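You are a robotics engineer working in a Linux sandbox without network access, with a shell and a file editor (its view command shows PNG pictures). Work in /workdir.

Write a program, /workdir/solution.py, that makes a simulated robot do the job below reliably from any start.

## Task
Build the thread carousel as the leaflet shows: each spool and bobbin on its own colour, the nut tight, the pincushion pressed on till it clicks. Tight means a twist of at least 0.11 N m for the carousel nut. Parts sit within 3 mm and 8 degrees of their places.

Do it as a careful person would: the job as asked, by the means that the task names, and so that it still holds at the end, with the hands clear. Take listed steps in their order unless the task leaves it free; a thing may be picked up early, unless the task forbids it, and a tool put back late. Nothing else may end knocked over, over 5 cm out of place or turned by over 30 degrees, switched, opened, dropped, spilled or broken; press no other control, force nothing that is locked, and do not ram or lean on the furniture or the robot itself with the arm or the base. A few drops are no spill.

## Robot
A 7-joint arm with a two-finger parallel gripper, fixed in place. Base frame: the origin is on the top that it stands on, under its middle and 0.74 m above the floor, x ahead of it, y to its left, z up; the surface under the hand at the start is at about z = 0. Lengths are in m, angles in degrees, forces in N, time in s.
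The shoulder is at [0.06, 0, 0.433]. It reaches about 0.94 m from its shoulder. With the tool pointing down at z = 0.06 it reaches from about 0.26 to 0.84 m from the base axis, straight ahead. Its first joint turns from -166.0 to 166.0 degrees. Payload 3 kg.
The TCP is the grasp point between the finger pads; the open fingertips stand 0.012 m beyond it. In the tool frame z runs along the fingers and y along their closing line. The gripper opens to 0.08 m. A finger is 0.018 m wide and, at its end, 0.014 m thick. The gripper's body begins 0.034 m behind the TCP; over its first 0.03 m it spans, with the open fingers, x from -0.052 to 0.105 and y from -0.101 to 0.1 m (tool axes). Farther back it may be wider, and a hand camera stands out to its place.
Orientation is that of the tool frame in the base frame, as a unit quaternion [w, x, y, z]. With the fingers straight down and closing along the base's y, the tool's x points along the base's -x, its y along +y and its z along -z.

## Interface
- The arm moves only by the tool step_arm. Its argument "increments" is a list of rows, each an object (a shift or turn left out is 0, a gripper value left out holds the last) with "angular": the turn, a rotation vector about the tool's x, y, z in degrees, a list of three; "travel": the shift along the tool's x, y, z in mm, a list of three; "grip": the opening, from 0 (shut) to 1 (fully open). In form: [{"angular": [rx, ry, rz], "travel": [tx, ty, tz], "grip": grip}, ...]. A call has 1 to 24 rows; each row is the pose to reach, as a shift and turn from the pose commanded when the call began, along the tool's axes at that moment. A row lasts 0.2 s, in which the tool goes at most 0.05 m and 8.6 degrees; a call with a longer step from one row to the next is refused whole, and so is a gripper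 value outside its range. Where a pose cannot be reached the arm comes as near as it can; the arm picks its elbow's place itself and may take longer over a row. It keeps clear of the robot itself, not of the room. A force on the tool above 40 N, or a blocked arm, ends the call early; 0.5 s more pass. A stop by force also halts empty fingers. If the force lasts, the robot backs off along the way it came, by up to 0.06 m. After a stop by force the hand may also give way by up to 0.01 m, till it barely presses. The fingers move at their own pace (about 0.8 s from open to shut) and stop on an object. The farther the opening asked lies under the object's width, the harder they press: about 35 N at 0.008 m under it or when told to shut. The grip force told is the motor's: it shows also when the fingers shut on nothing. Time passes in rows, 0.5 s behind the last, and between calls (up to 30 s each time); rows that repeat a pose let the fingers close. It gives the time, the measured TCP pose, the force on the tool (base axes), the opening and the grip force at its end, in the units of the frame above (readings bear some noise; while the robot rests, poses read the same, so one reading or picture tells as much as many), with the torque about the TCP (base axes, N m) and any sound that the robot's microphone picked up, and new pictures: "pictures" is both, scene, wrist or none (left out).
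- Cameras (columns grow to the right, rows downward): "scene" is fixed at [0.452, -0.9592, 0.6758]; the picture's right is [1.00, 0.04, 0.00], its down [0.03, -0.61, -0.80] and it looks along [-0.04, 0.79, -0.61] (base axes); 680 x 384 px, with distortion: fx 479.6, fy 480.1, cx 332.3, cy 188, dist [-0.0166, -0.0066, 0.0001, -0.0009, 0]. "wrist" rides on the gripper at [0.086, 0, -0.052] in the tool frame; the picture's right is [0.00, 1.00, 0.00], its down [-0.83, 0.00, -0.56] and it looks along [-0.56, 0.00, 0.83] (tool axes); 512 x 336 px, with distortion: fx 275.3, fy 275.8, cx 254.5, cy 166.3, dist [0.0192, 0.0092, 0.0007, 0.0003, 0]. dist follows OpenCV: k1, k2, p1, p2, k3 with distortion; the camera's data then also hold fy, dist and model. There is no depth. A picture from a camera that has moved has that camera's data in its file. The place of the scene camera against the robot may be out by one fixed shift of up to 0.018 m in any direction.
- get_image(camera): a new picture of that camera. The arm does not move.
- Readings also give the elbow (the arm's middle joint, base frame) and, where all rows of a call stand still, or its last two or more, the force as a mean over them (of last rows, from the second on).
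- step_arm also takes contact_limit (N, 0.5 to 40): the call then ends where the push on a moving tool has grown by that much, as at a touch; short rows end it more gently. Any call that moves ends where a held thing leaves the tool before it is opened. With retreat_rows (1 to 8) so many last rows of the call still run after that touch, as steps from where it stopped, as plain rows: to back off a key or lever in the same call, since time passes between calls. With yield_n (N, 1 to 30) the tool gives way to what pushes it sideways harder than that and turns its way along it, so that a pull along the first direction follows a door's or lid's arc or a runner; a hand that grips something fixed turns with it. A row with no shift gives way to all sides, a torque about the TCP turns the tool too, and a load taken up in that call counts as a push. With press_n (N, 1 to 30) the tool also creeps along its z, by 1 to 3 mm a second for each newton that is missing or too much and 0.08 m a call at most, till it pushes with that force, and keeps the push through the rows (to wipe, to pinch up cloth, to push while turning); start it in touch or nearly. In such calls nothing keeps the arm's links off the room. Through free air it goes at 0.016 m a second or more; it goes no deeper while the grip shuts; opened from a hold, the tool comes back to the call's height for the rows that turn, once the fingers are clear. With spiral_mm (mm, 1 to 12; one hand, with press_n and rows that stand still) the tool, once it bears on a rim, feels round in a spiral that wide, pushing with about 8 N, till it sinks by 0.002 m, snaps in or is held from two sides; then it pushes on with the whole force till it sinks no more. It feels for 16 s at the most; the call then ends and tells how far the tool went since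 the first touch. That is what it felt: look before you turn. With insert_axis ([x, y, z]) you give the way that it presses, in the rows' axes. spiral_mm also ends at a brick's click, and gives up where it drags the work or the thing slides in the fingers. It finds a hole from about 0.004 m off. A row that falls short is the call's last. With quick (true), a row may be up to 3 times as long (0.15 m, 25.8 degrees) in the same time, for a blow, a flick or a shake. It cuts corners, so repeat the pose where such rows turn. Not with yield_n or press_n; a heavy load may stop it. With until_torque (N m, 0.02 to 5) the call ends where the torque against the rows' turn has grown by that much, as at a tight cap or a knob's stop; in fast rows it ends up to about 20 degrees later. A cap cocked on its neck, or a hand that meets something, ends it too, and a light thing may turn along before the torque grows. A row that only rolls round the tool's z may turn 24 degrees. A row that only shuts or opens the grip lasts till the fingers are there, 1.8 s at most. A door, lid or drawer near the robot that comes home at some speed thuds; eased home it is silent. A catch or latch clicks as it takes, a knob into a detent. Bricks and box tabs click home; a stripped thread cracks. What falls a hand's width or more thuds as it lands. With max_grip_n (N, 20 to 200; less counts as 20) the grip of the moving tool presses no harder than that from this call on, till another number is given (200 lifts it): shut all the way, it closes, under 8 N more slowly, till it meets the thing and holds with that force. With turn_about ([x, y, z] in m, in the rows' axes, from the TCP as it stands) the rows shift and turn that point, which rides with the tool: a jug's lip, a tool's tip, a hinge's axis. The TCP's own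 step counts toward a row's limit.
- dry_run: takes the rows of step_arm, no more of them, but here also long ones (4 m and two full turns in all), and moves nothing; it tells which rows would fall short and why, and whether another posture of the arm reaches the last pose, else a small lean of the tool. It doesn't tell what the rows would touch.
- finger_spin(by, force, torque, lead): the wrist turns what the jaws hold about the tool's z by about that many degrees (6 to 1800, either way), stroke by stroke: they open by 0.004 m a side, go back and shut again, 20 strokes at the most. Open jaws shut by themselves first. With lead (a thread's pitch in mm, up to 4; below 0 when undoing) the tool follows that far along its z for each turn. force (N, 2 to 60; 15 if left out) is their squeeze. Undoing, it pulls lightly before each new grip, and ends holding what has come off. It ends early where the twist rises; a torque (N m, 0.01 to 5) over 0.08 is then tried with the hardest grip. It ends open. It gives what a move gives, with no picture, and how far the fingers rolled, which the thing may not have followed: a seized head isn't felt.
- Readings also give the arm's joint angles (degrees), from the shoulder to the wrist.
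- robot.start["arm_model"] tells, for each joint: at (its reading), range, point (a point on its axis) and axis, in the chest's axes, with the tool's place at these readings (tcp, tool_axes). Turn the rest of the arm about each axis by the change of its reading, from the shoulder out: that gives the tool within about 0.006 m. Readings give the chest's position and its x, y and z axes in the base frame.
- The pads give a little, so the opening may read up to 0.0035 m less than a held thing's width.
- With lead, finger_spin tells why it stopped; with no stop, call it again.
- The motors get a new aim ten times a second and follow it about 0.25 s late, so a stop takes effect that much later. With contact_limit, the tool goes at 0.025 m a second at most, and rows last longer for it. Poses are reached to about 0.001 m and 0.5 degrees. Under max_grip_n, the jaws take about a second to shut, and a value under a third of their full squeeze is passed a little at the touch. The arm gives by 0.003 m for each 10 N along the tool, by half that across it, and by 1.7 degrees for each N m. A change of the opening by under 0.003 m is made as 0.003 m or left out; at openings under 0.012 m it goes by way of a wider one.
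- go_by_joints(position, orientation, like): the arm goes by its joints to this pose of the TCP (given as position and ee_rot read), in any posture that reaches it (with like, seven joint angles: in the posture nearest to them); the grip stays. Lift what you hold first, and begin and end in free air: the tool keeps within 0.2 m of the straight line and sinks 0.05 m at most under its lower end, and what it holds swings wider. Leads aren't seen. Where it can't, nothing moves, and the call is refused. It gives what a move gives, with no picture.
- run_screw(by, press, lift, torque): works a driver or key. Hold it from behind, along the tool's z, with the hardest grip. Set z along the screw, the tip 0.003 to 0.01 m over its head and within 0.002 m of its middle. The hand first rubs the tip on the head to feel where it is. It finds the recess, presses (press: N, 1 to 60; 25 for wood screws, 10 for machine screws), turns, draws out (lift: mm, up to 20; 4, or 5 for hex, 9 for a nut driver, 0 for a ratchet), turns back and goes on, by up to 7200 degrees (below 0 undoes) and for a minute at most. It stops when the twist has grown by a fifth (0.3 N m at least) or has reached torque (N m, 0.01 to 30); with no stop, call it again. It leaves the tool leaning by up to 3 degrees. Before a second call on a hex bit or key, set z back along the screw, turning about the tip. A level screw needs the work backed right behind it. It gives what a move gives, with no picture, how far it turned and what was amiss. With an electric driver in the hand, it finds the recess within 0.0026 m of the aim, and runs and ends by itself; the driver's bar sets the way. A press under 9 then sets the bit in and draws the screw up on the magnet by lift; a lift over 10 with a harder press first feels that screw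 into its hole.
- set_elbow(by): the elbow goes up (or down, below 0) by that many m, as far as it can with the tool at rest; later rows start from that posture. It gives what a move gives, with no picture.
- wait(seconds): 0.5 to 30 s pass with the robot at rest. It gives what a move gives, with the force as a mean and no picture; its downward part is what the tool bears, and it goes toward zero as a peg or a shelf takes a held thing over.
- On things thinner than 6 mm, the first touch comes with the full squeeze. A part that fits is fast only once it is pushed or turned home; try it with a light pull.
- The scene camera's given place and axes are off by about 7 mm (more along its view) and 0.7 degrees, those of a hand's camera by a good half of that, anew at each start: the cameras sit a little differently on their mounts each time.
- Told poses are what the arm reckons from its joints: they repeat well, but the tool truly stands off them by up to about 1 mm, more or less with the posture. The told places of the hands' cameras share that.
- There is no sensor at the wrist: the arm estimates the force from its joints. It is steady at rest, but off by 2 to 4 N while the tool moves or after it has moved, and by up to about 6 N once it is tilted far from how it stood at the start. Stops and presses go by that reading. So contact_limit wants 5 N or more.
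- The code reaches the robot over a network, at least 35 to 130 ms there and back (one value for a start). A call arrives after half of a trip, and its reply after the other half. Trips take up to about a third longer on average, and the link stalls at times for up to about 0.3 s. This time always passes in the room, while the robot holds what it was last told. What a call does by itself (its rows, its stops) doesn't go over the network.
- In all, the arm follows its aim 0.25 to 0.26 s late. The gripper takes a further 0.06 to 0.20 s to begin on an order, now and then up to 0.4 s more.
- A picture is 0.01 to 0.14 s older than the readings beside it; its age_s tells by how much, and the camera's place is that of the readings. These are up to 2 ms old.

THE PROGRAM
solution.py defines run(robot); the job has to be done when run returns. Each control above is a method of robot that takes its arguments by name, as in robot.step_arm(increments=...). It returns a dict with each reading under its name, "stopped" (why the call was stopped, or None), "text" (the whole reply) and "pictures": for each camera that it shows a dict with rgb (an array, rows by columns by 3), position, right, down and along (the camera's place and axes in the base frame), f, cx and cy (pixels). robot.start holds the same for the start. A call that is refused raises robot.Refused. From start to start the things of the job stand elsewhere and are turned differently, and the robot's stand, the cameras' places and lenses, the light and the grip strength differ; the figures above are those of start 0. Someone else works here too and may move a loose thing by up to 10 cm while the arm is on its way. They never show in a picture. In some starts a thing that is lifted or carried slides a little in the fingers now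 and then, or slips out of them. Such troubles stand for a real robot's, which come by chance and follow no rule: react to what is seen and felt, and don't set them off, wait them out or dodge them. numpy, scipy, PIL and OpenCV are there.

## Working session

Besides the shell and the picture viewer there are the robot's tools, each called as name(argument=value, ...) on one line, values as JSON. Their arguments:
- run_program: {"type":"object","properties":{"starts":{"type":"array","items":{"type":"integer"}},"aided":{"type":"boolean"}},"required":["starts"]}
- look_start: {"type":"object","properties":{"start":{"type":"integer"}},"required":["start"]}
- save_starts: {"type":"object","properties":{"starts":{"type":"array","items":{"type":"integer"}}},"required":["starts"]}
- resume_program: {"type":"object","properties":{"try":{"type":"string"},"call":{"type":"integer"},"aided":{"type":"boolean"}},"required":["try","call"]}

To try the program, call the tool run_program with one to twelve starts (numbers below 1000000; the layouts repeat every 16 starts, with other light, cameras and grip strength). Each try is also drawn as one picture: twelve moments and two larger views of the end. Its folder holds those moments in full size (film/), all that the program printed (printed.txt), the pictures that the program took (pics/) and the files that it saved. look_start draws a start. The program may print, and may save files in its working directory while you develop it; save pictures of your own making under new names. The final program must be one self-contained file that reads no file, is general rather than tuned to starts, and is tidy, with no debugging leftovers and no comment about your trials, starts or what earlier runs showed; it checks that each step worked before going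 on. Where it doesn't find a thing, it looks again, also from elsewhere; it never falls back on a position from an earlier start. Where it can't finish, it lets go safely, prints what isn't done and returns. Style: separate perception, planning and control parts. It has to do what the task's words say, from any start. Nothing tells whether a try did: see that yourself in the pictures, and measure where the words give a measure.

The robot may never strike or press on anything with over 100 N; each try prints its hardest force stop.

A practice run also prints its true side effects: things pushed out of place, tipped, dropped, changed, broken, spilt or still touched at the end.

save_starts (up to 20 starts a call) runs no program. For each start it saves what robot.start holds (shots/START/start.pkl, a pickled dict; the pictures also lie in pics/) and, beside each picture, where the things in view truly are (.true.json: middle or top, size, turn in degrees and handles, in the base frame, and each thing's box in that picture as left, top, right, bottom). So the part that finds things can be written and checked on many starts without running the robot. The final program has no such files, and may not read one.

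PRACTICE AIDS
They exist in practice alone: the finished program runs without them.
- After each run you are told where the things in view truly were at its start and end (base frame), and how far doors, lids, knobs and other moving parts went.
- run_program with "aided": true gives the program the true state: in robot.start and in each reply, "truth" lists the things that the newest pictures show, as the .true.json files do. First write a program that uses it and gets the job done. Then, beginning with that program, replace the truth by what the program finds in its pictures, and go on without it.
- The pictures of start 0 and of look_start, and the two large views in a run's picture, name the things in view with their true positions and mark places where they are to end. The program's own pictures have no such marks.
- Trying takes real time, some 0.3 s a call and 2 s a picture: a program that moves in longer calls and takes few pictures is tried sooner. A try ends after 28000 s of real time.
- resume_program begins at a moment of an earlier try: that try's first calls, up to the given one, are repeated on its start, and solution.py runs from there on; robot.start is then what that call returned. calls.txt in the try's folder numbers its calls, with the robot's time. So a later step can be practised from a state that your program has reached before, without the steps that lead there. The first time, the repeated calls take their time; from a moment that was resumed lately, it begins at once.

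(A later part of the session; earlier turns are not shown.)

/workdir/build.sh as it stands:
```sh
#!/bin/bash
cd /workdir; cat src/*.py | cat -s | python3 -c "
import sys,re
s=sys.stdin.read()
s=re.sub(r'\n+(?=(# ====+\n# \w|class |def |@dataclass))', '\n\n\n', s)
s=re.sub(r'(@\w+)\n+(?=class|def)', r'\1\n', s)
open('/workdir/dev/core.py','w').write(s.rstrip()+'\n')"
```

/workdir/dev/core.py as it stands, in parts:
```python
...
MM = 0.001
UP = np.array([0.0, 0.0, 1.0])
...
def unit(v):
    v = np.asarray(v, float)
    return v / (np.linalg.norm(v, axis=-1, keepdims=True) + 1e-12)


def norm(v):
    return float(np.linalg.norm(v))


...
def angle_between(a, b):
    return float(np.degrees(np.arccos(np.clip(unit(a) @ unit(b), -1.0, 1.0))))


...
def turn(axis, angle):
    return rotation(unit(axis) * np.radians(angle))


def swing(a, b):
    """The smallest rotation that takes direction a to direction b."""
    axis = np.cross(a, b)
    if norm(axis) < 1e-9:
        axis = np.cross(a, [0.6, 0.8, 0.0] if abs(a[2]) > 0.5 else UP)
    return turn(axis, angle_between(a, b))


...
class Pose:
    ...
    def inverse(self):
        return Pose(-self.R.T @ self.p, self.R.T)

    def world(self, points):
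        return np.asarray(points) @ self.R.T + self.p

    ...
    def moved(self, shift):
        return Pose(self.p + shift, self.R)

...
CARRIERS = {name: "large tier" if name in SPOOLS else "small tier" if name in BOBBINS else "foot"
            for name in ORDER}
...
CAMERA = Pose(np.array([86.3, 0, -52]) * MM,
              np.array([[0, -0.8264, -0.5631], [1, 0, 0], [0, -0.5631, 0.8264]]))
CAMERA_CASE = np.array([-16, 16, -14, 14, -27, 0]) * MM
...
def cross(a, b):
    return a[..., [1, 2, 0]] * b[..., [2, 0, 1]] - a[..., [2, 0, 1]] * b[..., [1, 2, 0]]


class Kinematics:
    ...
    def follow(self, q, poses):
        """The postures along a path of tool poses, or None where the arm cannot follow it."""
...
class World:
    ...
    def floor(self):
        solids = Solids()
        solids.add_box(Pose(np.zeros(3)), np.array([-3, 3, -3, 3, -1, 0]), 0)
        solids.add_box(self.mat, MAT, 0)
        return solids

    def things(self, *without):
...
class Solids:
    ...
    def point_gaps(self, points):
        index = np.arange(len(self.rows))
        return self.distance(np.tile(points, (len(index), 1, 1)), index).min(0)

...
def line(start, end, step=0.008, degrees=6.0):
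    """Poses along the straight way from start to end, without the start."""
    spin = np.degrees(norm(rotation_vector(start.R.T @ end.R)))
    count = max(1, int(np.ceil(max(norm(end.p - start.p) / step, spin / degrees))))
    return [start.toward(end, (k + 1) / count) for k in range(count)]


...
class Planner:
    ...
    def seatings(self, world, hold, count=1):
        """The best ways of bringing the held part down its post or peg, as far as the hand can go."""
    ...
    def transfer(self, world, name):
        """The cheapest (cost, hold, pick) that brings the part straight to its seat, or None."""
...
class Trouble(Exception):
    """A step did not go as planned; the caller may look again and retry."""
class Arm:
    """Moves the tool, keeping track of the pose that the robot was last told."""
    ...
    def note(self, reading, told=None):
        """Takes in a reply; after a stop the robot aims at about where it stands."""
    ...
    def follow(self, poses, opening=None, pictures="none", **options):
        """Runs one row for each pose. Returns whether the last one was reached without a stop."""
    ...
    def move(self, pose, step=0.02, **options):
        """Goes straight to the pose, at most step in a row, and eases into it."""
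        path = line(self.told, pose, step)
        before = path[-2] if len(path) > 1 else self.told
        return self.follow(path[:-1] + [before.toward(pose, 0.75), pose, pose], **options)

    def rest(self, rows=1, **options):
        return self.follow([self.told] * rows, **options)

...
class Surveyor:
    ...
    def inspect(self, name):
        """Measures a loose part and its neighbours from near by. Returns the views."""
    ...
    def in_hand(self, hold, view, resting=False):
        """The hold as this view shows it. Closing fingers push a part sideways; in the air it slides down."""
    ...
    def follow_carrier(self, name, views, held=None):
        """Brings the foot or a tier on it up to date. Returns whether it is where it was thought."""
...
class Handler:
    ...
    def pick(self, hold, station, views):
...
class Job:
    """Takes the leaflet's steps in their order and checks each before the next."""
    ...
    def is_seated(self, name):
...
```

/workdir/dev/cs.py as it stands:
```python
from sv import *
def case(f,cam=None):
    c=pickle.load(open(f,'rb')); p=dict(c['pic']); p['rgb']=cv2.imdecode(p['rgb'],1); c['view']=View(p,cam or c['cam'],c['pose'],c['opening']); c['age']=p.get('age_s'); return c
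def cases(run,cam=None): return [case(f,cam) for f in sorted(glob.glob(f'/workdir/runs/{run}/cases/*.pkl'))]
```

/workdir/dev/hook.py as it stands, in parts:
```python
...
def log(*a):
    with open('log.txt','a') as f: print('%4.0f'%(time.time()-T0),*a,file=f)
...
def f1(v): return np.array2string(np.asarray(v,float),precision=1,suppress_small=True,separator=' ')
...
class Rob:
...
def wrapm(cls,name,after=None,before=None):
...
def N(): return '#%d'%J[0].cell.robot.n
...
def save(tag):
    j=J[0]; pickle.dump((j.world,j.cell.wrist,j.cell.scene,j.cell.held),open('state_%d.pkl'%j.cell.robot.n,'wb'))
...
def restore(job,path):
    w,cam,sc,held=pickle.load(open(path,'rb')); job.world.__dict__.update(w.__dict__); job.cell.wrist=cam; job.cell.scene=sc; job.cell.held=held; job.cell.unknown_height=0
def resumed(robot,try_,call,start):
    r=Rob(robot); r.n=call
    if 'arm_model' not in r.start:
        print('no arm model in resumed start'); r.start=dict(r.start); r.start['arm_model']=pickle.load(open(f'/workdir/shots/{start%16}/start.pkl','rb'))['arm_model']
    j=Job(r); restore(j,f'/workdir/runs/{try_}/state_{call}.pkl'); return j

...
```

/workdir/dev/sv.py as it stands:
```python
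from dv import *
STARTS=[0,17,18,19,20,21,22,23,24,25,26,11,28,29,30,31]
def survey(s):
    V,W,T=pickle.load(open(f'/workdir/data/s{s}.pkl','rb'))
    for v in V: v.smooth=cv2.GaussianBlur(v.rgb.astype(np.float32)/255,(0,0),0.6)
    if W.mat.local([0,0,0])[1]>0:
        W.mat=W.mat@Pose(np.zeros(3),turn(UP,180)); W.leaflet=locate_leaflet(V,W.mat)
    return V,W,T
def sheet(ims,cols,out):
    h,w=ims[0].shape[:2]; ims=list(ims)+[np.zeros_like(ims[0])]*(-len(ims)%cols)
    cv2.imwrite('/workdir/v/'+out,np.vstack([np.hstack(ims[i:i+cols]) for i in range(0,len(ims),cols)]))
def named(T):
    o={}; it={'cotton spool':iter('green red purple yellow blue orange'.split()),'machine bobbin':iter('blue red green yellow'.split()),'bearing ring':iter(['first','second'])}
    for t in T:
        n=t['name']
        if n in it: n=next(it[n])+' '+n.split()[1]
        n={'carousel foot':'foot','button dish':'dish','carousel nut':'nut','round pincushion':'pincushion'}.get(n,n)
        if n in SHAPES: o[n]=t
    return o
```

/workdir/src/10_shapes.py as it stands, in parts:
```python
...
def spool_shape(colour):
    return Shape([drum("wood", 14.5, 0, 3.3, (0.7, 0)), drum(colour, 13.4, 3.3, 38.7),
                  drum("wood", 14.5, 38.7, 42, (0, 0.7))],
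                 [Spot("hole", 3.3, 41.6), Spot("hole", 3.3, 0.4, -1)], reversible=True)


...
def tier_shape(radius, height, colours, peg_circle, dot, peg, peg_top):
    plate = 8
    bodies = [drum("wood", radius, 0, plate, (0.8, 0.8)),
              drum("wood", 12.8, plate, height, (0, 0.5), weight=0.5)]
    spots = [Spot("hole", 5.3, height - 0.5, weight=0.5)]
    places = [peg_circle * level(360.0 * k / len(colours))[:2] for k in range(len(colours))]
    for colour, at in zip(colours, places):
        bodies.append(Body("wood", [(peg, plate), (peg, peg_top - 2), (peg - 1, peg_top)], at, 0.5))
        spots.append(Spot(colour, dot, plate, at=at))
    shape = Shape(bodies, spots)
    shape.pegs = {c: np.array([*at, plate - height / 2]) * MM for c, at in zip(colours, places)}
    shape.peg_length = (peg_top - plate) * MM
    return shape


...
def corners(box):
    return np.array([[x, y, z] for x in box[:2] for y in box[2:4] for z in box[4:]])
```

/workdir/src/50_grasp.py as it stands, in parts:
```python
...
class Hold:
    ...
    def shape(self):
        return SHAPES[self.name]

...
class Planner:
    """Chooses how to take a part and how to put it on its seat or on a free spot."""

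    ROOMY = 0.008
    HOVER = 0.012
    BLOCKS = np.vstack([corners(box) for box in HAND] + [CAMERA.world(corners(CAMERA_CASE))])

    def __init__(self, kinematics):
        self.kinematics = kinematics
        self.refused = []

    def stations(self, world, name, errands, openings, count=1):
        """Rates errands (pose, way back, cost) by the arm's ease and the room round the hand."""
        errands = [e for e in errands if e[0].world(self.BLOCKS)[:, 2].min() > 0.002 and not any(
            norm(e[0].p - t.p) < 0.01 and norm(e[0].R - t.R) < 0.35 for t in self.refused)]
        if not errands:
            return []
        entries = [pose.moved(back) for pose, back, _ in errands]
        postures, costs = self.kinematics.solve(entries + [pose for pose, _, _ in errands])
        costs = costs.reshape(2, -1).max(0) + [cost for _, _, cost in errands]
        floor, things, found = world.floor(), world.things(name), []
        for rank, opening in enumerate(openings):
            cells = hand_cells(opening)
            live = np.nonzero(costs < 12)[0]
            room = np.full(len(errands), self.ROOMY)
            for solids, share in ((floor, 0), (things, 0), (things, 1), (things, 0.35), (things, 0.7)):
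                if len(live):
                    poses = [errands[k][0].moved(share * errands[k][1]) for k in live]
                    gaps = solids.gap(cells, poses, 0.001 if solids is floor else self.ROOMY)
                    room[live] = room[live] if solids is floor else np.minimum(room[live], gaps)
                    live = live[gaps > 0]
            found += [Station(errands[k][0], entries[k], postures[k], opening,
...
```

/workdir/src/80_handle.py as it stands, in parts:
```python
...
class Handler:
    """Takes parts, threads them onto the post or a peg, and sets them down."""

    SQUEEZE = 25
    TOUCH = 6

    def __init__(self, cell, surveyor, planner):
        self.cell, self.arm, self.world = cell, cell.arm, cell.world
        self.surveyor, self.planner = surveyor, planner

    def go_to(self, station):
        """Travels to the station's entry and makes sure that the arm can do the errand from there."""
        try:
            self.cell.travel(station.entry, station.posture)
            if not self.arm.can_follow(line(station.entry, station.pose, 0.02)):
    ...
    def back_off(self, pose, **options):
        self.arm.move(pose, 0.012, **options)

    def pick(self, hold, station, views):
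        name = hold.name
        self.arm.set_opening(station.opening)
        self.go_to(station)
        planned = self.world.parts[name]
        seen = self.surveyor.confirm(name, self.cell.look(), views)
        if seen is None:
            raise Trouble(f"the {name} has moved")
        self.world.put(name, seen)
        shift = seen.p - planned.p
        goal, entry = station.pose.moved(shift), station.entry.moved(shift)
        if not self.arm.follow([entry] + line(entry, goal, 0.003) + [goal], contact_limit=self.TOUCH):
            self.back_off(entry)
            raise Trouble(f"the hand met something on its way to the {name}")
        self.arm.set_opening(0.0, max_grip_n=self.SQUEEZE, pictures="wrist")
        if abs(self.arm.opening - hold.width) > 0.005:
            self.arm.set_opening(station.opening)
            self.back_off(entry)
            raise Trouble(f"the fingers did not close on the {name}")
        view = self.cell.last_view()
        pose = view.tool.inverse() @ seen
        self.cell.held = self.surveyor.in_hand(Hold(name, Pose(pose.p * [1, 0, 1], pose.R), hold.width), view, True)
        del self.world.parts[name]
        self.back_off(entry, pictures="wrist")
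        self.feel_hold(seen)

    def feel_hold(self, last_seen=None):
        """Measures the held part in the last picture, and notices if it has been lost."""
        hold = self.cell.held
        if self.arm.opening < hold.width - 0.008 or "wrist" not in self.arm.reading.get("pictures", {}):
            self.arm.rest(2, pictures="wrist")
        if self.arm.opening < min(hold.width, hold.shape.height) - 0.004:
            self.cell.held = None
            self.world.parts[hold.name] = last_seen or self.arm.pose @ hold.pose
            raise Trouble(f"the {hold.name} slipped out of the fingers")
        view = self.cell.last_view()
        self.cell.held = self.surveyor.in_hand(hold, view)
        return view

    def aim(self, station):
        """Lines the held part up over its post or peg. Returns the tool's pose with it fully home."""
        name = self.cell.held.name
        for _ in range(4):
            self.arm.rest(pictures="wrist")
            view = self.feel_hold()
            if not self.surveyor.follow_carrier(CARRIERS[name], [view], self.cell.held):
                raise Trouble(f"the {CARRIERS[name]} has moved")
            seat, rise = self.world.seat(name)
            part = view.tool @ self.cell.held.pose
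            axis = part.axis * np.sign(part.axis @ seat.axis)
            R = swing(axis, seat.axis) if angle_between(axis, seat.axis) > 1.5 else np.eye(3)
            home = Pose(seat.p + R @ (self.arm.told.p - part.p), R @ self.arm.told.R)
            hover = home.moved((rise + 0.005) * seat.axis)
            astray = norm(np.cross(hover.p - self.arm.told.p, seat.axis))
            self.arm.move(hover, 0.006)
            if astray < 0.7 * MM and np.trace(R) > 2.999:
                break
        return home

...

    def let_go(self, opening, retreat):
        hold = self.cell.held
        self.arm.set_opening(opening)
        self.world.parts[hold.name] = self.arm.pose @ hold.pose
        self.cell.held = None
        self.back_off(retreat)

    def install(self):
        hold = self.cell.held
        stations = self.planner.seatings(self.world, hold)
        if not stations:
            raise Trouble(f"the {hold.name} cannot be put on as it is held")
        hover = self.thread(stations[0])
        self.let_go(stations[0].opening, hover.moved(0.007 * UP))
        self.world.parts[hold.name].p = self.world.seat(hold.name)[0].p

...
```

```bash
cd /workdir && sed -i 's/drum("wood", 14.5, 0, 3.3, (0.7, 0)), drum(colour, 13.4, 3.3, 38.7)/drum("wood", 14.5, 0, 3.7, (0.9, 0)), drum(colour, 13.4, 3.7, 38.3)/; s/drum("wood", 14.5, 38.7, 42, (0, 0.7))/drum("wood", 14.5, 38.3, 42, (0, 0.9))/; s/drum("wood", radius, 0, plate, (0.8, 0.8))/drum("wood", radius, 0, plate, (0.5, 0.7))/; s/drum("wood", 12.8, plate/drum("wood", 12.85, plate/' src/10_shapes.py && ./build.sh && cd dev && python3 - <<'E'
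from cs import *
ims=[]
for n in (137,138,177):
    c=case(f'/workdir/runs/013_start0/cases/{n:04d}.pkl'); v=c['view']; im=v.rgb[...,::-1].copy(); im[cv2.morphologyEx(v.open,cv2.MORPH_GRADIENT,np.ones((2,2)))>0]=(255,255,0); ims.append(im); print(c['opening'],c['age'],c['held'],c['stack'][:5])
sheet(ims,3,'a.png')
E
```

```text
0.0278 0.032 None ['dump', 'g', 'pick', 'g', 'build']
0.0278 0.035 Hold(name='orange spool', pose=Pose(p=array([-7.95222293e-04, -5.55111512e-17,  5.99263313e-03]), R=array([[-8.65802153e-01, -5.00441761e-01, -6.22237060e-04],
       [-5.00428202e-01,  8.65777557e-01,  9.14956481e-04],
       [ 8.08364411e-05,  1.10355628e-03, -1.00002724e+00]])), width=0.028, cost=0.0) ['dump', 'g', 'feel_hold', 'pick', 'g']
0.0282 0.028 Hold(name='yellow spool', pose=Pose(p=array([-0.0014162 , -0.00018761,  0.00573115]), R=array([[ 0.64193298, -0.7665303 ,  0.02198508],
       [-0.76656174, -0.64213977, -0.00629363],
       [ 0.01894163, -0.01281294, -0.9998035 ]])), width=0.028, cost=0.0) ['dump', 'g', 'feel_hold', 'aim', 'thread']
```

View /workdir/v/a.png

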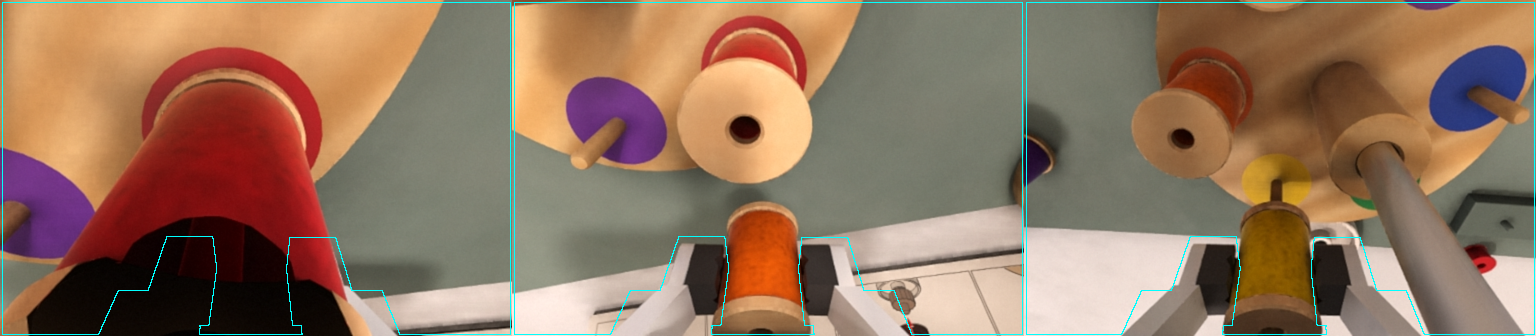

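```bash
cd /workdir && python3 - <<'E'
p='src/80_handle.py'; s=open(p).read()
a=s.index('    def aim('); b=s.index('    def let_go(')
s=s[:a]+'''    def aim(self):
        """Lines the held part up just over its post or peg. Returns the tool's pose with it home."""
        name = self.cell.held.name
        for look in range(5):
            self.arm.rest(pictures="wrist")
            view = self.feel_hold()
            if not self.surveyor.follow_carrier(CARRIERS[name], [view], self.cell.held):
                raise Trouble(f"the {CARRIERS[name]} has moved")
            seat, rise = self.world.seat(name)
            part, told = view.tool @ self.cell.held.pose, self.arm.told
            R = swing(part.axis, seat.axis) if angle_between(part.axis, seat.axis) > 2 else np.eye(3)
            lower_end = part.p - self.cell.held.shape.height / 2 * (R @ part.axis - seat.axis) @ R
            home = Pose(seat.p + R @ (told.p - lower_end), R @ told.R)
            hover = home.moved((rise + 0.003) * seat.axis)
            self.miss = told.inverse().R @ (hover.p - told.p)
            if look and norm(hover.p - told.p) < 0.9 * MM:
                break
            self.arm.move(hover, 0.004)
        return home

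    def thread(self, station):
        """Lowers the held part onto its post or peg as far as the hand can go with it."""
        name = self.cell.held.name
        self.go_to(station)
        for offset in self.PROBES:
            home = self.aim()
            seat, rise = self.world.seat(name)
            sideways = unit(np.cross(home.R[:, 1], seat.axis))
            probe = (offset[0] * sideways + offset[1] * home.R[:, 1]) * MM
            left = max(((station.pose @ self.cell.held.pose).p - seat.p) @ seat.axis, 0.0)
            hover, end = home.moved((rise + 0.003) * seat.axis), home.moved(left * seat.axis)
            inside = home.moved(max(rise - 0.004, left) * seat.axis + probe)
            path = [hover.moved(probe)] * 2 + line(hover.moved(probe), inside, 0.001) + line(inside, end, 0.003)
            if self.arm.follow(path + [end], contact_limit=self.TOUCH):
                return
            if (self.arm.pose.p - home.p) @ seat.axis < max(left + 0.002, rise - 0.005):
                return
            self.back_off(hover.moved(0.004 * seat.axis))
        raise Trouble(f"the {name} does not go on")

'''+s[b:]
s=s.replace('''    TOUCH = 6
''','''    TOUCH = 6
    PROBES = ((0, 0), (0, 0), (0.9, 0), (-0.9, 0), (0, 0.9), (0, -0.9), (1.8, 0), (-1.8, 0))
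''')
s=s.replace('''        hover = self.thread(stations[0])
        self.let_go(stations[0].opening, hover.moved(0.007 * UP))
''','''        self.thread(stations[0])
        self.let_go(stations[0].opening, self.arm.told.moved(stations[0].entry.p - stations[0].pose.p))
''')
s=s.replace("""        pose = view.tool.inverse() @ seen
""","""        pose = view.tool.inverse() @ seen
        if hold.shape.reversible and pose.axis @ hold.pose.axis < 0:
            pose = pose @ Pose(np.zeros(3), turn([1, 0, 0], 180))
""")
s=s.replace('''        self.back_off(entry, pictures="wrist")
        self.feel_hold(seen)
''','''        self.back_off(entry)
        self.check_grip(seen)
''')
a=s.index('    def feel_hold('); b=s.index('    def aim(')
s=s[:a]+'''    def check_grip(self, last_seen=None):
        hold = self.cell.held
        if self.arm.opening < hold.width - 0.003:
            self.arm.rest(4)
        if self.arm.opening < min(hold.width, hold.shape.height) - 0.004:
            self.cell.held = None
            self.world.parts[hold.name] = last_seen or self.arm.pose @ hold.pose
            raise Trouble(f"the {hold.name} slipped out of the fingers")

    def feel_hold(self):
        """Measures the held part anew, and notices if it has been lost. Returns the view."""
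        view = self.cell.look()
        self.check_grip()
        self.cell.held = self.surveyor.in_hand(self.cell.held, view)
        return view

'''+s[b:]
s=s.replace('''            self.arm.rest(pictures="wrist")
            view = self.feel_hold()''','''            view = self.feel_hold()''')
s=s.replace('''            self.arm.rest(pictures="wrist")
            self.feel_hold()''','''            self.feel_hold()''')
s=s.replace("lower_end = part.p - self.cell.held.shape.height / 2 * (R @ part.axis - seat.axis) @ R","lower_end = part.p - self.cell.held.shape.height / 2 * (part.axis - seat.axis @ R)")
open(p,'w').write(s)

p='src/50_grasp.py'; s=open(p).read()
s=s.replace('''        floor, things, found = world.floor(), world.things(name), []
''','''        floor, things, found = world.floor(), world.things(name), []
        sights = np.vstack([pose.world(self.SIGHT) for pose, _, _ in errands])
        costs += 1.5 * (things.point_gaps(sights).reshape(len(errands), -1).min(1) < 0.006)
''')
s=s.replace('''    def __init__(self, kinematics):
        self.kinematics = kinematics
        self.refused''','''    SIGHT = np.outer(np.linspace(0.4, 1, 7), CAMERA.p)

    def __init__(self, kinematics):
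        self.kinematics = kinematics
        self.refused''').replace("corners(CAMERA_CASE))])\n\n    SIGHT","corners(CAMERA_CASE))])\n    SIGHT")
open(p,'w').write(s)
p='dev/hook.py'; s=open(p).read()
s+='''wrapm(Handler,'aim',lambda s,r:log(' aimed, last miss',f1(1e3*s.miss),N()))
'''
open(p,'w').write(s)
E
./build.sh
```

```text
(no output)
```

run_program(starts=[0,24], aided=true)

```text
start 0: the program ran to its end; ended at 832 s after 466 calls; force stops 0; side effects: none; picture: runs/014_start0/film.png
truly, at the start (base frame, m): carousel foot middle [0.472, -0.191, 0.085], turned -45.0 degrees; bearing ring middle [0.457, -0.341, 0.012], turned 150.0 degrees; bearing ring middle [0.5, -0.407, 0.011], turned -33.0 degrees; large tier middle [0.639, -0.265, 0.039], turned -45.0 degrees; cotton spool middle [0.228, -0.122, 0.029], turned 33.0 degrees; cotton spool middle [0.314, -0.181, 0.029], turned -49.0 degrees; cotton spool middle [0.306, -0.113, 0.029], turned -10.0 degrees; cotton spool middle [0.358, -0.135, 0.029], turned 167.0 degrees; cotton spool middle [0.309, 0.073, 0.029], turned 114.0 degrees; cotton spool middle [0.531, -0.105, 0.029], turned -69.0 degrees; small tier middle [0.429, 0.054, 0.026], turned 134.0 degrees; machine bobbin middle [0.65, -0.483, 0.018], turned 47.0 degrees; machine bobbin middle [0.478, -0.377, 0.014], turned 94.0 degrees; machine bobbin middle [0.686, -0.362, 0.014], turned -142.0 degrees; machine bobbin middle [0.729, -0.446, 0.009], turned -7.0 degrees; button dish middle [0.398, -0.284, 0.014], turned -44.0 degrees
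truly, at the end (base frame, m): carousel foot middle [0.472, -0.191, 0.085], turned -45.0 degrees; large tier middle [0.472, -0.191, 0.063], turned 2.0 degrees; cotton spool middle [0.47, -0.136, 0.061], turned 164.0 degrees; cotton spool middle [0.474, -0.246, 0.061], turned 43.0 degrees; cotton spool middle [0.425, -0.221, 0.061], turned -167.0 degrees; cotton spool middle [0.518, -0.162, 0.061], turned 48.0 degrees; cotton spool middle [0.423, -0.165, 0.061], turned -74.0 degrees; cotton spool middle [0.521, -0.217, 0.061], turned 43.0 degrees; small tier middle [0.472, -0.191, 0.12], turned -57.0 degrees; machine bobbin middle [0.453, -0.16, 0.116], turned -47.0 degrees; machine bobbin middle [0.442, -0.21, 0.116], turned 67.0 degrees; machine bobbin middle [0.503, -0.171, 0.116], turned 149.0 degrees; machine bobbin middle [0.492, -0.22, 0.116], turned -170.0 degrees; button dish middle [0.473, -0.191, 0.144], turned 77.0 degrees; carousel nut middle [0.747, -0.356, 0.023], turned -73.0 degrees; round pincushion middle [0.82, -0.326, 0.028], turned 141.0 degrees

start 24: the program ran to its end; ended at 917 s after 509 calls; force stops 0; side effects: none; picture: runs/014_start24/film.png
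truly, at the start (base frame, m): carousel foot middle [0.525, 0.252, 0.085], turned -1.0 degrees; bearing ring middle [0.243, 0.185, 0.012], turned 5.0 degrees; bearing ring middle [0.516, 0.132, 0.012], turned 136.0 degrees; large tier middle [0.696, 0.315, 0.039], turned -1.0 degrees; cotton spool middle [0.585, 0.082, 0.014], turned -6.0 degrees; cotton spool middle [0.289, 0.099, 0.014], turned 179.0 degrees; cotton spool middle [0.328, 0.235, 0.029], turned -102.0 degrees; cotton spool middle [0.417, 0.226, 0.029], turned -179.0 degrees; cotton spool middle [0.328, 0.35, 0.029], turned 149.0 degrees; cotton spool middle [0.23, 0.312, 0.029], turned -74.0 degrees; small tier middle [0.422, 0.359, 0.026], turned -1.0 degrees; machine bobbin middle [0.825, 0.196, 0.014], turned 179.0 degrees; machine bobbin middle [0.652, 0.204, 0.014], turned -151.0 degrees; machine bobbin middle [0.885, 0.157, 0.006], turned 16.0 degrees; machine bobbin middle [0.702, 0.11, 0.01], turned -157.0 degrees; button dish middle [0.525, 0.401, 0.014], turned -73.0 degrees
truly, at the end (base frame, m): carousel foot middle [0.525, 0.252, 0.085], turned -1.0 degrees; large tier middle [0.525, 0.252, 0.063], turned 92.0 degrees; cotton spool middle [0.471, 0.25, 0.061], turned -119.0 degrees; cotton spool middle [0.58, 0.253, 0.061], turned 32.0 degrees; cotton spool middle [0.554, 0.205, 0.061], turned 160.0 degrees; cotton spool middle [0.499, 0.203, 0.061], turned 100.0 degrees; cotton spool middle [0.551, 0.3, 0.061], turned 47.0 degrees; small tier middle [0.525, 0.252, 0.12], turned -110.0 degrees; machine bobbin middle [0.538, 0.285, 0.116], turned 20.0 degrees; machine bobbin middle [0.492, 0.264, 0.116], turned 60.0 degrees; machine bobbin middle [0.559, 0.24, 0.116], turned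 95.0 degrees; machine bobbin middle [0.513, 0.219, 0.116], turned 5.0 degrees; button dish middle [0.525, 0.252, 0.144], turned 88.0 degrees; carousel nut middle [0.364, 0.157, 0.023], turned -47.0 degrees; round pincushion middle [0.761, 0.108, 0.025], turned 4.0 degrees; carousel project board middle [0.526, 0.272, 0.013], turned -1.0 degrees
```

```bash
cd /workdir; for r in 014_start0 014_start24; do grep "==\|!!\|stopped\|find again\|seated False\|carrier False" runs/$r/log.txt | cut -c1-110 | sed 's/step_arm stopped: stopped in//; s/: the force on.*//' | tr '\n' ';'; echo; echo; done; grep "aimed" runs/014_start0/log.txt | cut -c24-50 | tr '\n' ' '
```

```text
  48 == first ring #32;  68    #53 step_arm stopped:  heard: thud F [1.4, -3.3, -0.8] ;  75 == large tier #60; 105 == red spool #87; 131 == orange spool #115; 155 == yellow spool #144; 183 == green spool #175; 215 == blue spool #207; 246 == purple spool #237; 280 == second ring #270; 309 == small tier #296; 335 == red bobbin #322; 360 == yellow bobbin #349; 382 == green bobbin #375; 406 == blue bobbin #402; 437 == dish #433; 442 == aside dish #439; 443 !! dish: there is no way to take the dish; 443 == dish #439;

  37  find again second ring #28;  52  find again second ring #45;  55 == first ring #49;  81 == aside green bobbin #78;  99    #98  row 14; 101 == aside nut #100; 123 == large tier #121; 149 == red spool #148; 174 == orange spool #177; 201 == yellow spool #206; 226 == green spool #236; 262 == blue spool #271; 285 == purple spool #297; 310    #319  row 19; 315 == second ring #326; 339 == small tier #353; 367 == red bobbin #379; 391 == yellow bobbin #406; 417 == green bobbin #432; 442 == blue bobbin #458; 462 == dish #483;

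[-0.3  0.3  0.1] #50 [ 0.3 -0.  -0. ] #79 [ 0.1  0.3 -0.3] #107 [-0.  -0.2 -0.1] #135 [ 0.1 -0.   0.1] #167 [-0.3  0.3 -0.2] #196 [ 0.6  0.2 -0.6] #225 [ 0.5  0.1 -0.2] #260 [ 0.  -0.3 -0.2] #288 [-0.5 -0.2  0.4] #314 [ 0.1 -0.8  0.3] #340 [ 0.2 -0.4 -0.1] #367 [ 0.5  0.4 -0.1] #393 [0.3 0.6 0.3] #423 [ 0.1  0.1 -0.4] #459 
```

View /workdir/runs/014_start0/film.png

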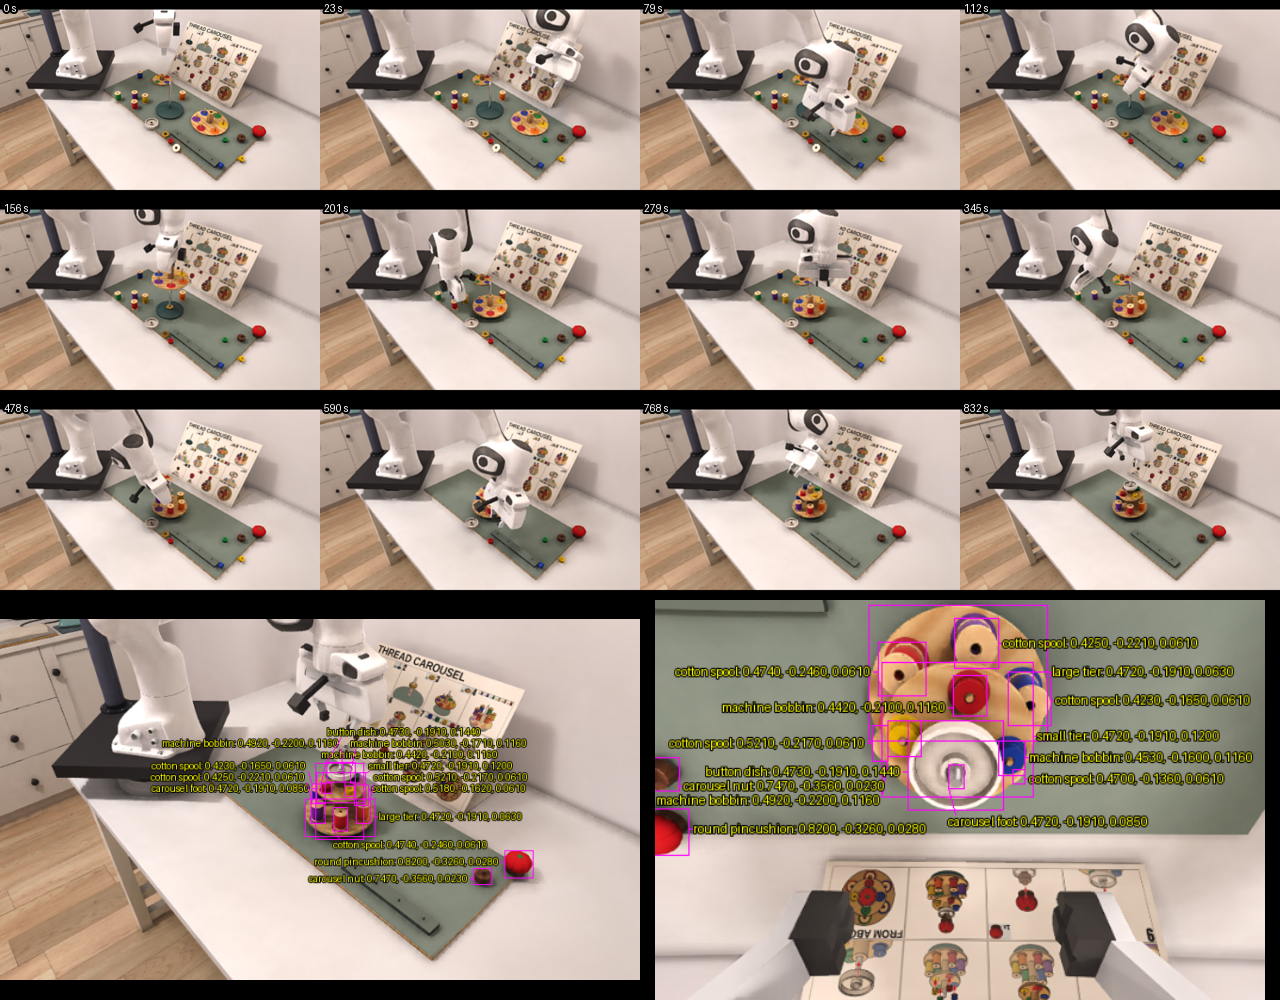

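```bash
cd /workdir && cat > solution.py <<'E'
import sys; sys.path.insert(0,'/workdir/dev')
from hook import *
def run(robot):
    j=resumed(robot,'014_start0',466,0); h=j.handler; a=h.arm; W=j.world; r=j.cell.robot
    V=j.surveyor.inspect('nut'); plan=j.planner.transfer(W,'nut'); log(plan and plan[1].pitch)
    h.pick(*plan[1:],V); st=j.planner.seatings(W,j.cell.held)[0]; h.go_to(st); home=h.aim(); save(''); log('aimed',N())
    def state(t):
        n=[x for x in r.truth if 'nut' in x['name'] or 'foot' in x['name']]
        log(t,N(),'above home %.1f'%(1e3*(a.pose.p-home.p)[2]),'F',a.reading['ft_force'],'M',a.reading['moment'],'o',a.opening,'j7',a.reading['joint angles'][6],[(x['centre'],x['yaw'],x['tilt']) for x in n])
    a.follow(line(a.told,home.moved(.002*UP),.0008),contact_limit=6,pictures='wrist'); state('down')
    a.rest(3,pictures='wrist'); state('rest')
    for k in range(2):
        a.note(r.finger_spin(by=360,force=15,lead=1.25,torque=.15)); a.rest(pictures='wrist'); state('spun')
E
```

```text
(no output)
```

resume_program(try="014_start0", call=466, aided=true)

```text
start 0: the program ran to its end; ended at 928 s after 24 calls; force stops 0; side effects: none; picture: runs/015_start0/film.png
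truly, at the start (base frame, m): carousel foot middle [0.472, -0.191, 0.085], turned -45.0 degrees; bearing ring middle [0.457, -0.341, 0.012], turned 150.0 degrees; bearing ring middle [0.5, -0.407, 0.011], turned -33.0 degrees; large tier middle [0.639, -0.265, 0.039], turned -45.0 degrees; cotton spool middle [0.228, -0.122, 0.029], turned 33.0 degrees; cotton spool middle [0.314, -0.181, 0.029], turned -49.0 degrees; cotton spool middle [0.306, -0.113, 0.029], turned -10.0 degrees; cotton spool middle [0.358, -0.135, 0.029], turned 167.0 degrees; cotton spool middle [0.309, 0.073, 0.029], turned 114.0 degrees; cotton spool middle [0.531, -0.105, 0.029], turned -69.0 degrees; small tier middle [0.429, 0.054, 0.026], turned 134.0 degrees; machine bobbin middle [0.65, -0.483, 0.018], turned 47.0 degrees; machine bobbin middle [0.478, -0.377, 0.014], turned 94.0 degrees; machine bobbin middle [0.686, -0.362, 0.014], turned -142.0 degrees; machine bobbin middle [0.729, -0.446, 0.009], turned -7.0 degrees; button dish middle [0.398, -0.284, 0.014], turned -44.0 degrees
truly, at the end (base frame, m): carousel foot middle [0.472, -0.191, 0.085], turned -45.0 degrees; large tier middle [0.472, -0.191, 0.063], turned 2.0 degrees; cotton spool middle [0.47, -0.136, 0.061], turned 164.0 degrees; cotton spool middle [0.474, -0.246, 0.061], turned 43.0 degrees; cotton spool middle [0.425, -0.221, 0.061], turned -167.0 degrees; cotton spool middle [0.518, -0.162, 0.061], turned 48.0 degrees; cotton spool middle [0.423, -0.165, 0.061], turned -74.0 degrees; cotton spool middle [0.521, -0.217, 0.061], turned 43.0 degrees; small tier middle [0.472, -0.191, 0.12], turned -57.0 degrees; machine bobbin middle [0.453, -0.16, 0.116], turned -47.0 degrees; machine bobbin middle [0.442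, -0.21, 0.116], turned 67.0 degrees; machine bobbin middle [0.503, -0.171, 0.116], turned 149.0 degrees; machine bobbin middle [0.492, -0.22, 0.116], turned -170.0 degrees; button dish middle [0.473, -0.191, 0.144], turned 77.0 degrees; carousel nut middle [0.472, -0.191, 0.171], turned -6.0 degrees; round pincushion middle [0.82, -0.326, 0.028], turned 141.0 degrees
```

```bash
cd /workdir && cat runs/015*/log.txt | cut -c1-900
```

```text
 314  inspect nut [ 747.1 -355.6   23. ] tilt 0 err -
 314 0.0
 314  pick psi 0 c0.2(y-100 p0 r0 o43)
 316  confirm [ 0.  -0.1  0. ] - #474
 319  in hand [0.  0.2 3.6] told [-0.1  0.   0.4] d [-0.1  0.2  0. ] psi 1.8 y -0.1 p0.61 e0.51 s1.8 o29.4 err - #476
 324  in hand [0.  0.2 3.6] told [-0.   0.3  0.2] d [-0.   0.   0.1] psi 1.7 y -0.1 p0.89 e0.59 s1.8 o29.4 err - #482
 324  carrier True p0.00 e0.54 s0.0 yaw 2.6 err [ 1. -0.  0.]
 326  in hand [0.  0.2 3.6] told [-0.1  0.5 -0.6] d [ 0. -0. -0.] psi 1.6 y -0.1 p0.92 e0.57 s1.8 o29.4 err - #484
 326  carrier True p0.00 e0.35 s0.0 yaw 2.4 err [0.4 0.2 0. ]
 326  aimed, last miss [ 0.1 -0.2  0.8] #484
 326 aimed #484
 331    #485 step_arm stopped: stopped in row 10: the force on the tool changed by as much as was ask heard: None F [-0.8, -0.7, 0.4] 
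 331 down #485 above home 9.7 F [-0.8, -0.7, 0.4] M [0.28, -0.11, -0.05] o 0.0294 j7 2.8 [([0.472, -0.191, 0.085], -45.0, 0)]
 333 rest #486 above home 9.7 F [-1.0, -0.9, 0.1] M [0.28, -0.1, -0.05] o 0.0294 j7 2.8 [([0.472, -0.191, 0.085], -45.0, 0)]
 384 t: 896.1 | position: [0.4723, -0.1911, 0.1769] | ee_rot: [-0.018, 0.237, 0.971, 0.001] | ft_force: [-0.4, -2.0, -0.9] | mean force: [-0.41, -1.91, -0.93] | moment: [0.34, 0.05, 0.01] | opening: 0.0454 | grip_force: 0.0 | joint angles: [-7.3, 15.6, -15.8, 144.2, 10.2, 23.0, -4.7] | elbow: [0.2171, -0.0431, 0.716] | chest position: [0.0, -0.0001, 0.433] | chest axes: [[1.0, 0.0, 0.0], [0.0, 1.0, 0.0], [0.0, 0.0, 1.0]] | fingers rolled: 360.0 | strokes: 4
 385 spun #488 above home 8.8 F [-0.4, -2.0, -0.8] M [0.35, 0.03, 0.01] o 0.0454 j7 -4.7 [([0.472, -0.191, 0.085], -45.0, 0)]
 437 t: 927.0 | position: [0.4725, -0.191, 0.1756] | ee_rot: [-0.02, 0.238, 0.971, 0.0] | ft_force: [0.5, -2.2, -0.8] | mean force: [0.49, -2.25, -0.8] | moment: [0.32, 0.14, 0.01] | opening: 0.0451 | grip_force: 0.1 | joint angles: [-7.8, 15.8, -15.3, 144.1, 9.7, 23.2, -4.1] | elbow: [0.2181, -0.0439, 0.7149] | chest position: [0.0, -0.0001, 0.433] | chest axes: [[1.0, 0.0, 0.0], [0.0, 1.0, 0.0], [0.0, 0.0, 1.0]] | fingers rolled: 360.0 | strokes: 4
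 437 spun #490 above home 7.6 F [0.6, -2.2, -0.8] M [0.3, 0.15, 0.02] o 0.0451 j7 -4.1 [([0.472, -0.191, 0.085], -45.0, 0)]
```

```bash
cd /workdir && cat > solution.py <<'E'
import sys; sys.path.insert(0,'/workdir/dev')
from hook import *
def run(robot):
    r=Rob(robot); r.n=490; a=Arm(r)
    def state(t):
        n=[x for x in r.truth if 'nut' in x['name'] or 'foot' in x['name'] or 'dish' in x['name']]
        log(t,'z %.1f'%(1e3*a.pose.p[2]),[(x['centre'],x['yaw'],x['tilt']) for x in n])
    for k in range(4):
        o=r.finger_spin(by=720,force=15,lead=1.5,torque=.15); a.note(o); log({k:v for k,v in o.items() if k not in ('text','truth','pictures','joint angles','elbow','chest position','chest axes','ee_rot')}); a.rest(pictures='both'); state('spun')
        if o['fingers rolled']<700: break
E
sed -i "/if k=='finger_spin'/d" dev/hook.py
```

```text
(no output)
```

resume_program(try="015_start0", call=490, aided=true)

```text
start 0: the program ran to its end; ended at 1043 s after 4 calls; force stops 0; side effects: none; picture: runs/016_start0/film.png
truly, at the start (base frame, m): carousel foot middle [0.472, -0.191, 0.085], turned -45.0 degrees; bearing ring middle [0.457, -0.341, 0.012], turned 150.0 degrees; bearing ring middle [0.5, -0.407, 0.011], turned -33.0 degrees; large tier middle [0.639, -0.265, 0.039], turned -45.0 degrees; cotton spool middle [0.228, -0.122, 0.029], turned 33.0 degrees; cotton spool middle [0.314, -0.181, 0.029], turned -49.0 degrees; cotton spool middle [0.306, -0.113, 0.029], turned -10.0 degrees; cotton spool middle [0.358, -0.135, 0.029], turned 167.0 degrees; cotton spool middle [0.309, 0.073, 0.029], turned 114.0 degrees; cotton spool middle [0.531, -0.105, 0.029], turned -69.0 degrees; small tier middle [0.429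, 0.054, 0.026], turned 134.0 degrees; machine bobbin middle [0.65, -0.483, 0.018], turned 47.0 degrees; machine bobbin middle [0.478, -0.377, 0.014], turned 94.0 degrees; machine bobbin middle [0.686, -0.362, 0.014], turned -142.0 degrees; machine bobbin middle [0.729, -0.446, 0.009], turned -7.0 degrees; button dish middle [0.398, -0.284, 0.014], turned -44.0 degrees
truly, at the end (base frame, m): carousel foot middle [0.472, -0.191, 0.085], turned -45.0 degrees; large tier middle [0.472, -0.191, 0.063], turned 2.0 degrees; cotton spool middle [0.47, -0.136, 0.061], turned 164.0 degrees; cotton spool middle [0.474, -0.246, 0.061], turned 43.0 degrees; cotton spool middle [0.425, -0.22, 0.061], turned -167.0 degrees; cotton spool middle [0.518, -0.162, 0.061], turned 48.0 degrees; cotton spool middle [0.423, -0.165, 0.061], turned -74.0 degrees; cotton spool middle [0.521, -0.217, 0.061], turned 43.0 degrees; small tier middle [0.472, -0.191, 0.12], turned -57.0 degrees; machine bobbin middle [0.453, -0.161, 0.116], turned -47.0 degrees; machine bobbin middle [0.442, -0.21, 0.116], turned 67.0 degrees; machine bobbin middle [0.503, -0.171, 0.116], turned 149.0 degrees; machine bobbin middle [0.492, -0.22, 0.116], turned -170.0 degrees; button dish middle [0.473, -0.191, 0.144], turned 77.0 degrees; carousel nut middle [0.472, -0.191, 0.166], turned 5.0 degrees; round pincushion middle [0.82, -0.326, 0.028], turned 141.0 degrees
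```

```bash
cd /workdir && cat runs/016*/log.txt | cut -c1-900; cat runs/016*/printed.txt
```

```text
 196 {'stopped': None, 't': 981.4, 'position': [0.4724, -0.1911, 0.173], 'ft_force': [-0.9, -2.4, -0.3], 'mean force': [-0.97, -2.53, -0.27], 'moment': [0.39, -0.05, -0.1], 'opening': 0.0448, 'grip_force': 0.0, 'fingers rolled': 720.0, 'strokes': 6}
 197 spun z 173.0 [([0.472, -0.191, 0.085], -45.0, 0), ([0.473, -0.191, 0.144], 77.0, 0), ([0.472, -0.191, 0.169], -12.0, 0)]
 294    #493 finger_spin stopped: the twist at the wrist rose to the torque asked for heard: None F [-0.7, -2.7, -0.9] 
 294 {'stopped': 'the twist at the wrist rose to the torque asked for', 't': 1042.2, 'position': [0.4727, -0.191, 0.171], 'ft_force': [-0.7, -2.7, -0.9], 'mean force': [-0.68, -2.72, -0.89], 'moment': [0.52, 0.01, -0.05], 'opening': 0.0448, 'grip_force': 0.1, 'fingers rolled': 683.0, 'strokes': 7}
 295 spun z 171.0 [([0.472, -0.191, 0.085], -45.0, 0), ([0.473, -0.191, 0.144], 77.0, 0), ([0.472, -0.191, 0.166], 5.0, 0)]
```

```bash
cd /workdir && cat > solution.py <<'E'
import sys; sys.path.insert(0,'/workdir/dev')
from hook import *
def run(robot):
    r=Rob(robot); r.n=494; a=Arm(r)
    def state(t):
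        n=[x for x in r.truth if 'nut' in x['name'] or 'foot' in x['name'] or 'dish' in x['name']]
        log(t,'z %.1f'%(1e3*a.pose.p[2]),[(x['centre'],x['yaw'],x['tilt']) for x in n])
    for tq in (.15,.2,.26,.35,.5):
        o=r.finger_spin(by=90,force=15,lead=1.25,torque=tq); a.note(o); log(tq,{k:v for k,v in o.items() if k not in ('text','truth','pictures','joint angles','elbow','chest position','chest axes','ee_rot','position','ft_force','mean force')}); a.rest(pictures='both'); state('spun')
E
```

```text
(no output)
```

resume_program(try="016_start0", call=494, aided=true)

```text
start 0: the program ran to its end; ended at 1108 s after 10 calls; force stops 0; side effects: none; picture: runs/017_start0/film.png
truly, at the start (base frame, m): carousel foot middle [0.472, -0.191, 0.085], turned -45.0 degrees; bearing ring middle [0.457, -0.341, 0.012], turned 150.0 degrees; bearing ring middle [0.5, -0.407, 0.011], turned -33.0 degrees; large tier middle [0.639, -0.265, 0.039], turned -45.0 degrees; cotton spool middle [0.228, -0.122, 0.029], turned 33.0 degrees; cotton spool middle [0.314, -0.181, 0.029], turned -49.0 degrees; cotton spool middle [0.306, -0.113, 0.029], turned -10.0 degrees; cotton spool middle [0.358, -0.135, 0.029], turned 167.0 degrees; cotton spool middle [0.309, 0.073, 0.029], turned 114.0 degrees; cotton spool middle [0.531, -0.105, 0.029], turned -69.0 degrees; small tier middle [0.429, 0.054, 0.026], turned 134.0 degrees; machine bobbin middle [0.65, -0.483, 0.018], turned 47.0 degrees; machine bobbin middle [0.478, -0.377, 0.014], turned 94.0 degrees; machine bobbin middle [0.686, -0.362, 0.014], turned -142.0 degrees; machine bobbin middle [0.729, -0.446, 0.009], turned -7.0 degrees; button dish middle [0.398, -0.284, 0.014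], turned -44.0 degrees
truly, at the end (base frame, m): carousel foot middle [0.472, -0.191, 0.085], turned -45.0 degrees; large tier middle [0.472, -0.191, 0.063], turned 2.0 degrees; cotton spool middle [0.47, -0.136, 0.061], turned 164.0 degrees; cotton spool middle [0.474, -0.246, 0.061], turned 43.0 degrees; cotton spool middle [0.425, -0.22, 0.061], turned -168.0 degrees; cotton spool middle [0.518, -0.162, 0.061], turned 47.0 degrees; cotton spool middle [0.423, -0.165, 0.061], turned -74.0 degrees; cotton spool middle [0.52, -0.217, 0.061], turned 43.0 degrees; small tier middle [0.472, -0.191, 0.12], turned -57.0 degrees; machine bobbin middle [0.453, -0.16, 0.116], turned -47.0 degrees; machine bobbin middle [0.442, -0.21, 0.116], turned 66.0 degrees; machine bobbin middle [0.503, -0.171, 0.116], turned 149.0 degrees; machine bobbin middle [0.492, -0.221, 0.116], turned -171.0 degrees; button dish middle [0.473, -0.191, 0.144], turned 76.0 degrees; carousel nut middle [0.472, -0.191, 0.166], turned -1.0 degrees; round pincushion middle [0.82, -0.326, 0.028], turned 141.0 degrees
```

```bash
cd /workdir && cat runs/017*/log.txt | cut -c1-400; cat runs/017*/printed.txt
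```

```text
 201    #495 finger_spin stopped: the twist at the wrist rose to the torque asked for heard: None F [-0.6, -2.3, 0.0] 
 201 0.15 {'stopped': 'the twist at the wrist rose to the torque asked for', 't': 1055.7, 'moment': [0.37, -0.07, -0.13], 'opening': 0.0448, 'grip_force': 0.0, 'fingers rolled': 1.0, 'strokes': 2}
 202 spun z 170.9 [([0.472, -0.191, 0.085], -45.0, 0), ([0.473, -0.191, 0.144], 77.0, 0), ([0.472, -0.191, 0.166], 3.0, 0)]
 222    #497 finger_spin stopped: the twist at the wrist rose to the torque asked for heard: None F [-0.6, -2.5, -0.3] 
 222 0.2 {'stopped': 'the twist at the wrist rose to the torque asked for', 't': 1068.6, 'moment': [0.49, 0.07, 0.01], 'opening': 0.0448, 'grip_force': 0.1, 'fingers rolled': 2.0, 'strokes': 2}
 223 spun z 170.2 [([0.472, -0.191, 0.085], -45.0, 0), ([0.473, -0.191, 0.144], 76.0, 0), ([0.472, -0.191, 0.166], 0.0, 0)]
 243    #499 finger_spin stopped: the twist at the wrist rose to the torque asked for heard: None F [-0.6, -2.1, -0.4] 
 243 0.26 {'stopped': 'the twist at the wrist rose to the torque asked for', 't': 1081.5, 'moment': [0.32, 0.11, -0.02], 'opening': 0.0448, 'grip_force': 0.1, 'fingers rolled': 1.0, 'strokes': 2}
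 244 spun z 170.0 [([0.472, -0.191, 0.085], -45.0, 0), ([0.473, -0.191, 0.144], 76.0, 0), ([0.472, -0.191, 0.166], -1.0, 0)]
 262 0.35 {'stopped': None, 't': 1091.5, 'moment': [0.39, 0.0, -0.13], 'opening': 0.0448, 'grip_force': 0.0, 'fingers rolled': 90.0, 'strokes': 2}
 263 spun z 169.3 [([0.472, -0.191, 0.085], -45.0, 0), ([0.473, -0.191, 0.144], 76.0, 0), ([0.472, -0.191, 0.166], -1.0, 0)]
 291 0.5 {'stopped': None, 't': 1107.7, 'moment': [0.47, 0.14, 0.0], 'opening': 0.0448, 'grip_force': 0.1, 'fingers rolled': 90.0, 'strokes': 2}
 292 spun z 170.0 [([0.472, -0.191, 0.085], -45.0, 0), ([0.473, -0.191, 0.144], 76.0, 0), ([0.472, -0.191, 0.166], -1.0, 0)]
```

```bash
cd /workdir && cat > solution.py <<'E'
import sys; sys.path.insert(0,'/workdir/dev')
from hook import *
def run(robot):
    r=Rob(robot); r.n=494; j=Job(r); restore(j,'/workdir/runs/015_start0/state_484.pkl'); h=j.handler; a=h.arm; W=j.world
    j.cell.held=None; W.parts['nut']=W.seat('nut')[0]; a.move(a.told.moved(.04*UP)); log(j.is_seated('nut'))
    if 'nut' not in W.built: W.built.append('nut')
    n='pincushion'; V=j.surveyor.inspect(n); plan=j.planner.transfer(W,n); log(plan and plan[1].pitch)
    h.pick(*plan[1:],V); st=j.planner.seatings(W,j.cell.held)[0]; h.go_to(st); home=h.aim(); save(''); log('aimed',N())
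    def state(t):
        n=[x for x in r.truth if 'nut' in x['name'] or 'pinc' in x['name']]
        log(t,N(),'above home %.1f'%(1e3*(a.pose.p-home.p)[2]),'told %.1f'%(1e3*(a.told.p-home.p)[2]),'F',a.reading['ft_force'],'o',a.opening,[(x['centre'],x['tilt']) for x in n])
    a.follow(line(a.told,home.moved(-.002*UP),.0008),contact_limit=6,pictures='both'); state('down')
    for k in range(8):
        a.follow(line(a.told,a.told.moved(-.0015*UP),.0005)+[a.told.moved(-.0015*UP)]*2,pictures='both'); state('push')
        if a.reading['ft_force'][2]>28: break
    a.move(a.told.moved(.003*UP)); h.let_go(.065,a.told.moved(.04*UP)); a.rest(pictures='both'); state('end'); log(j.is_seated(n))
E
```

```text
(no output)
```

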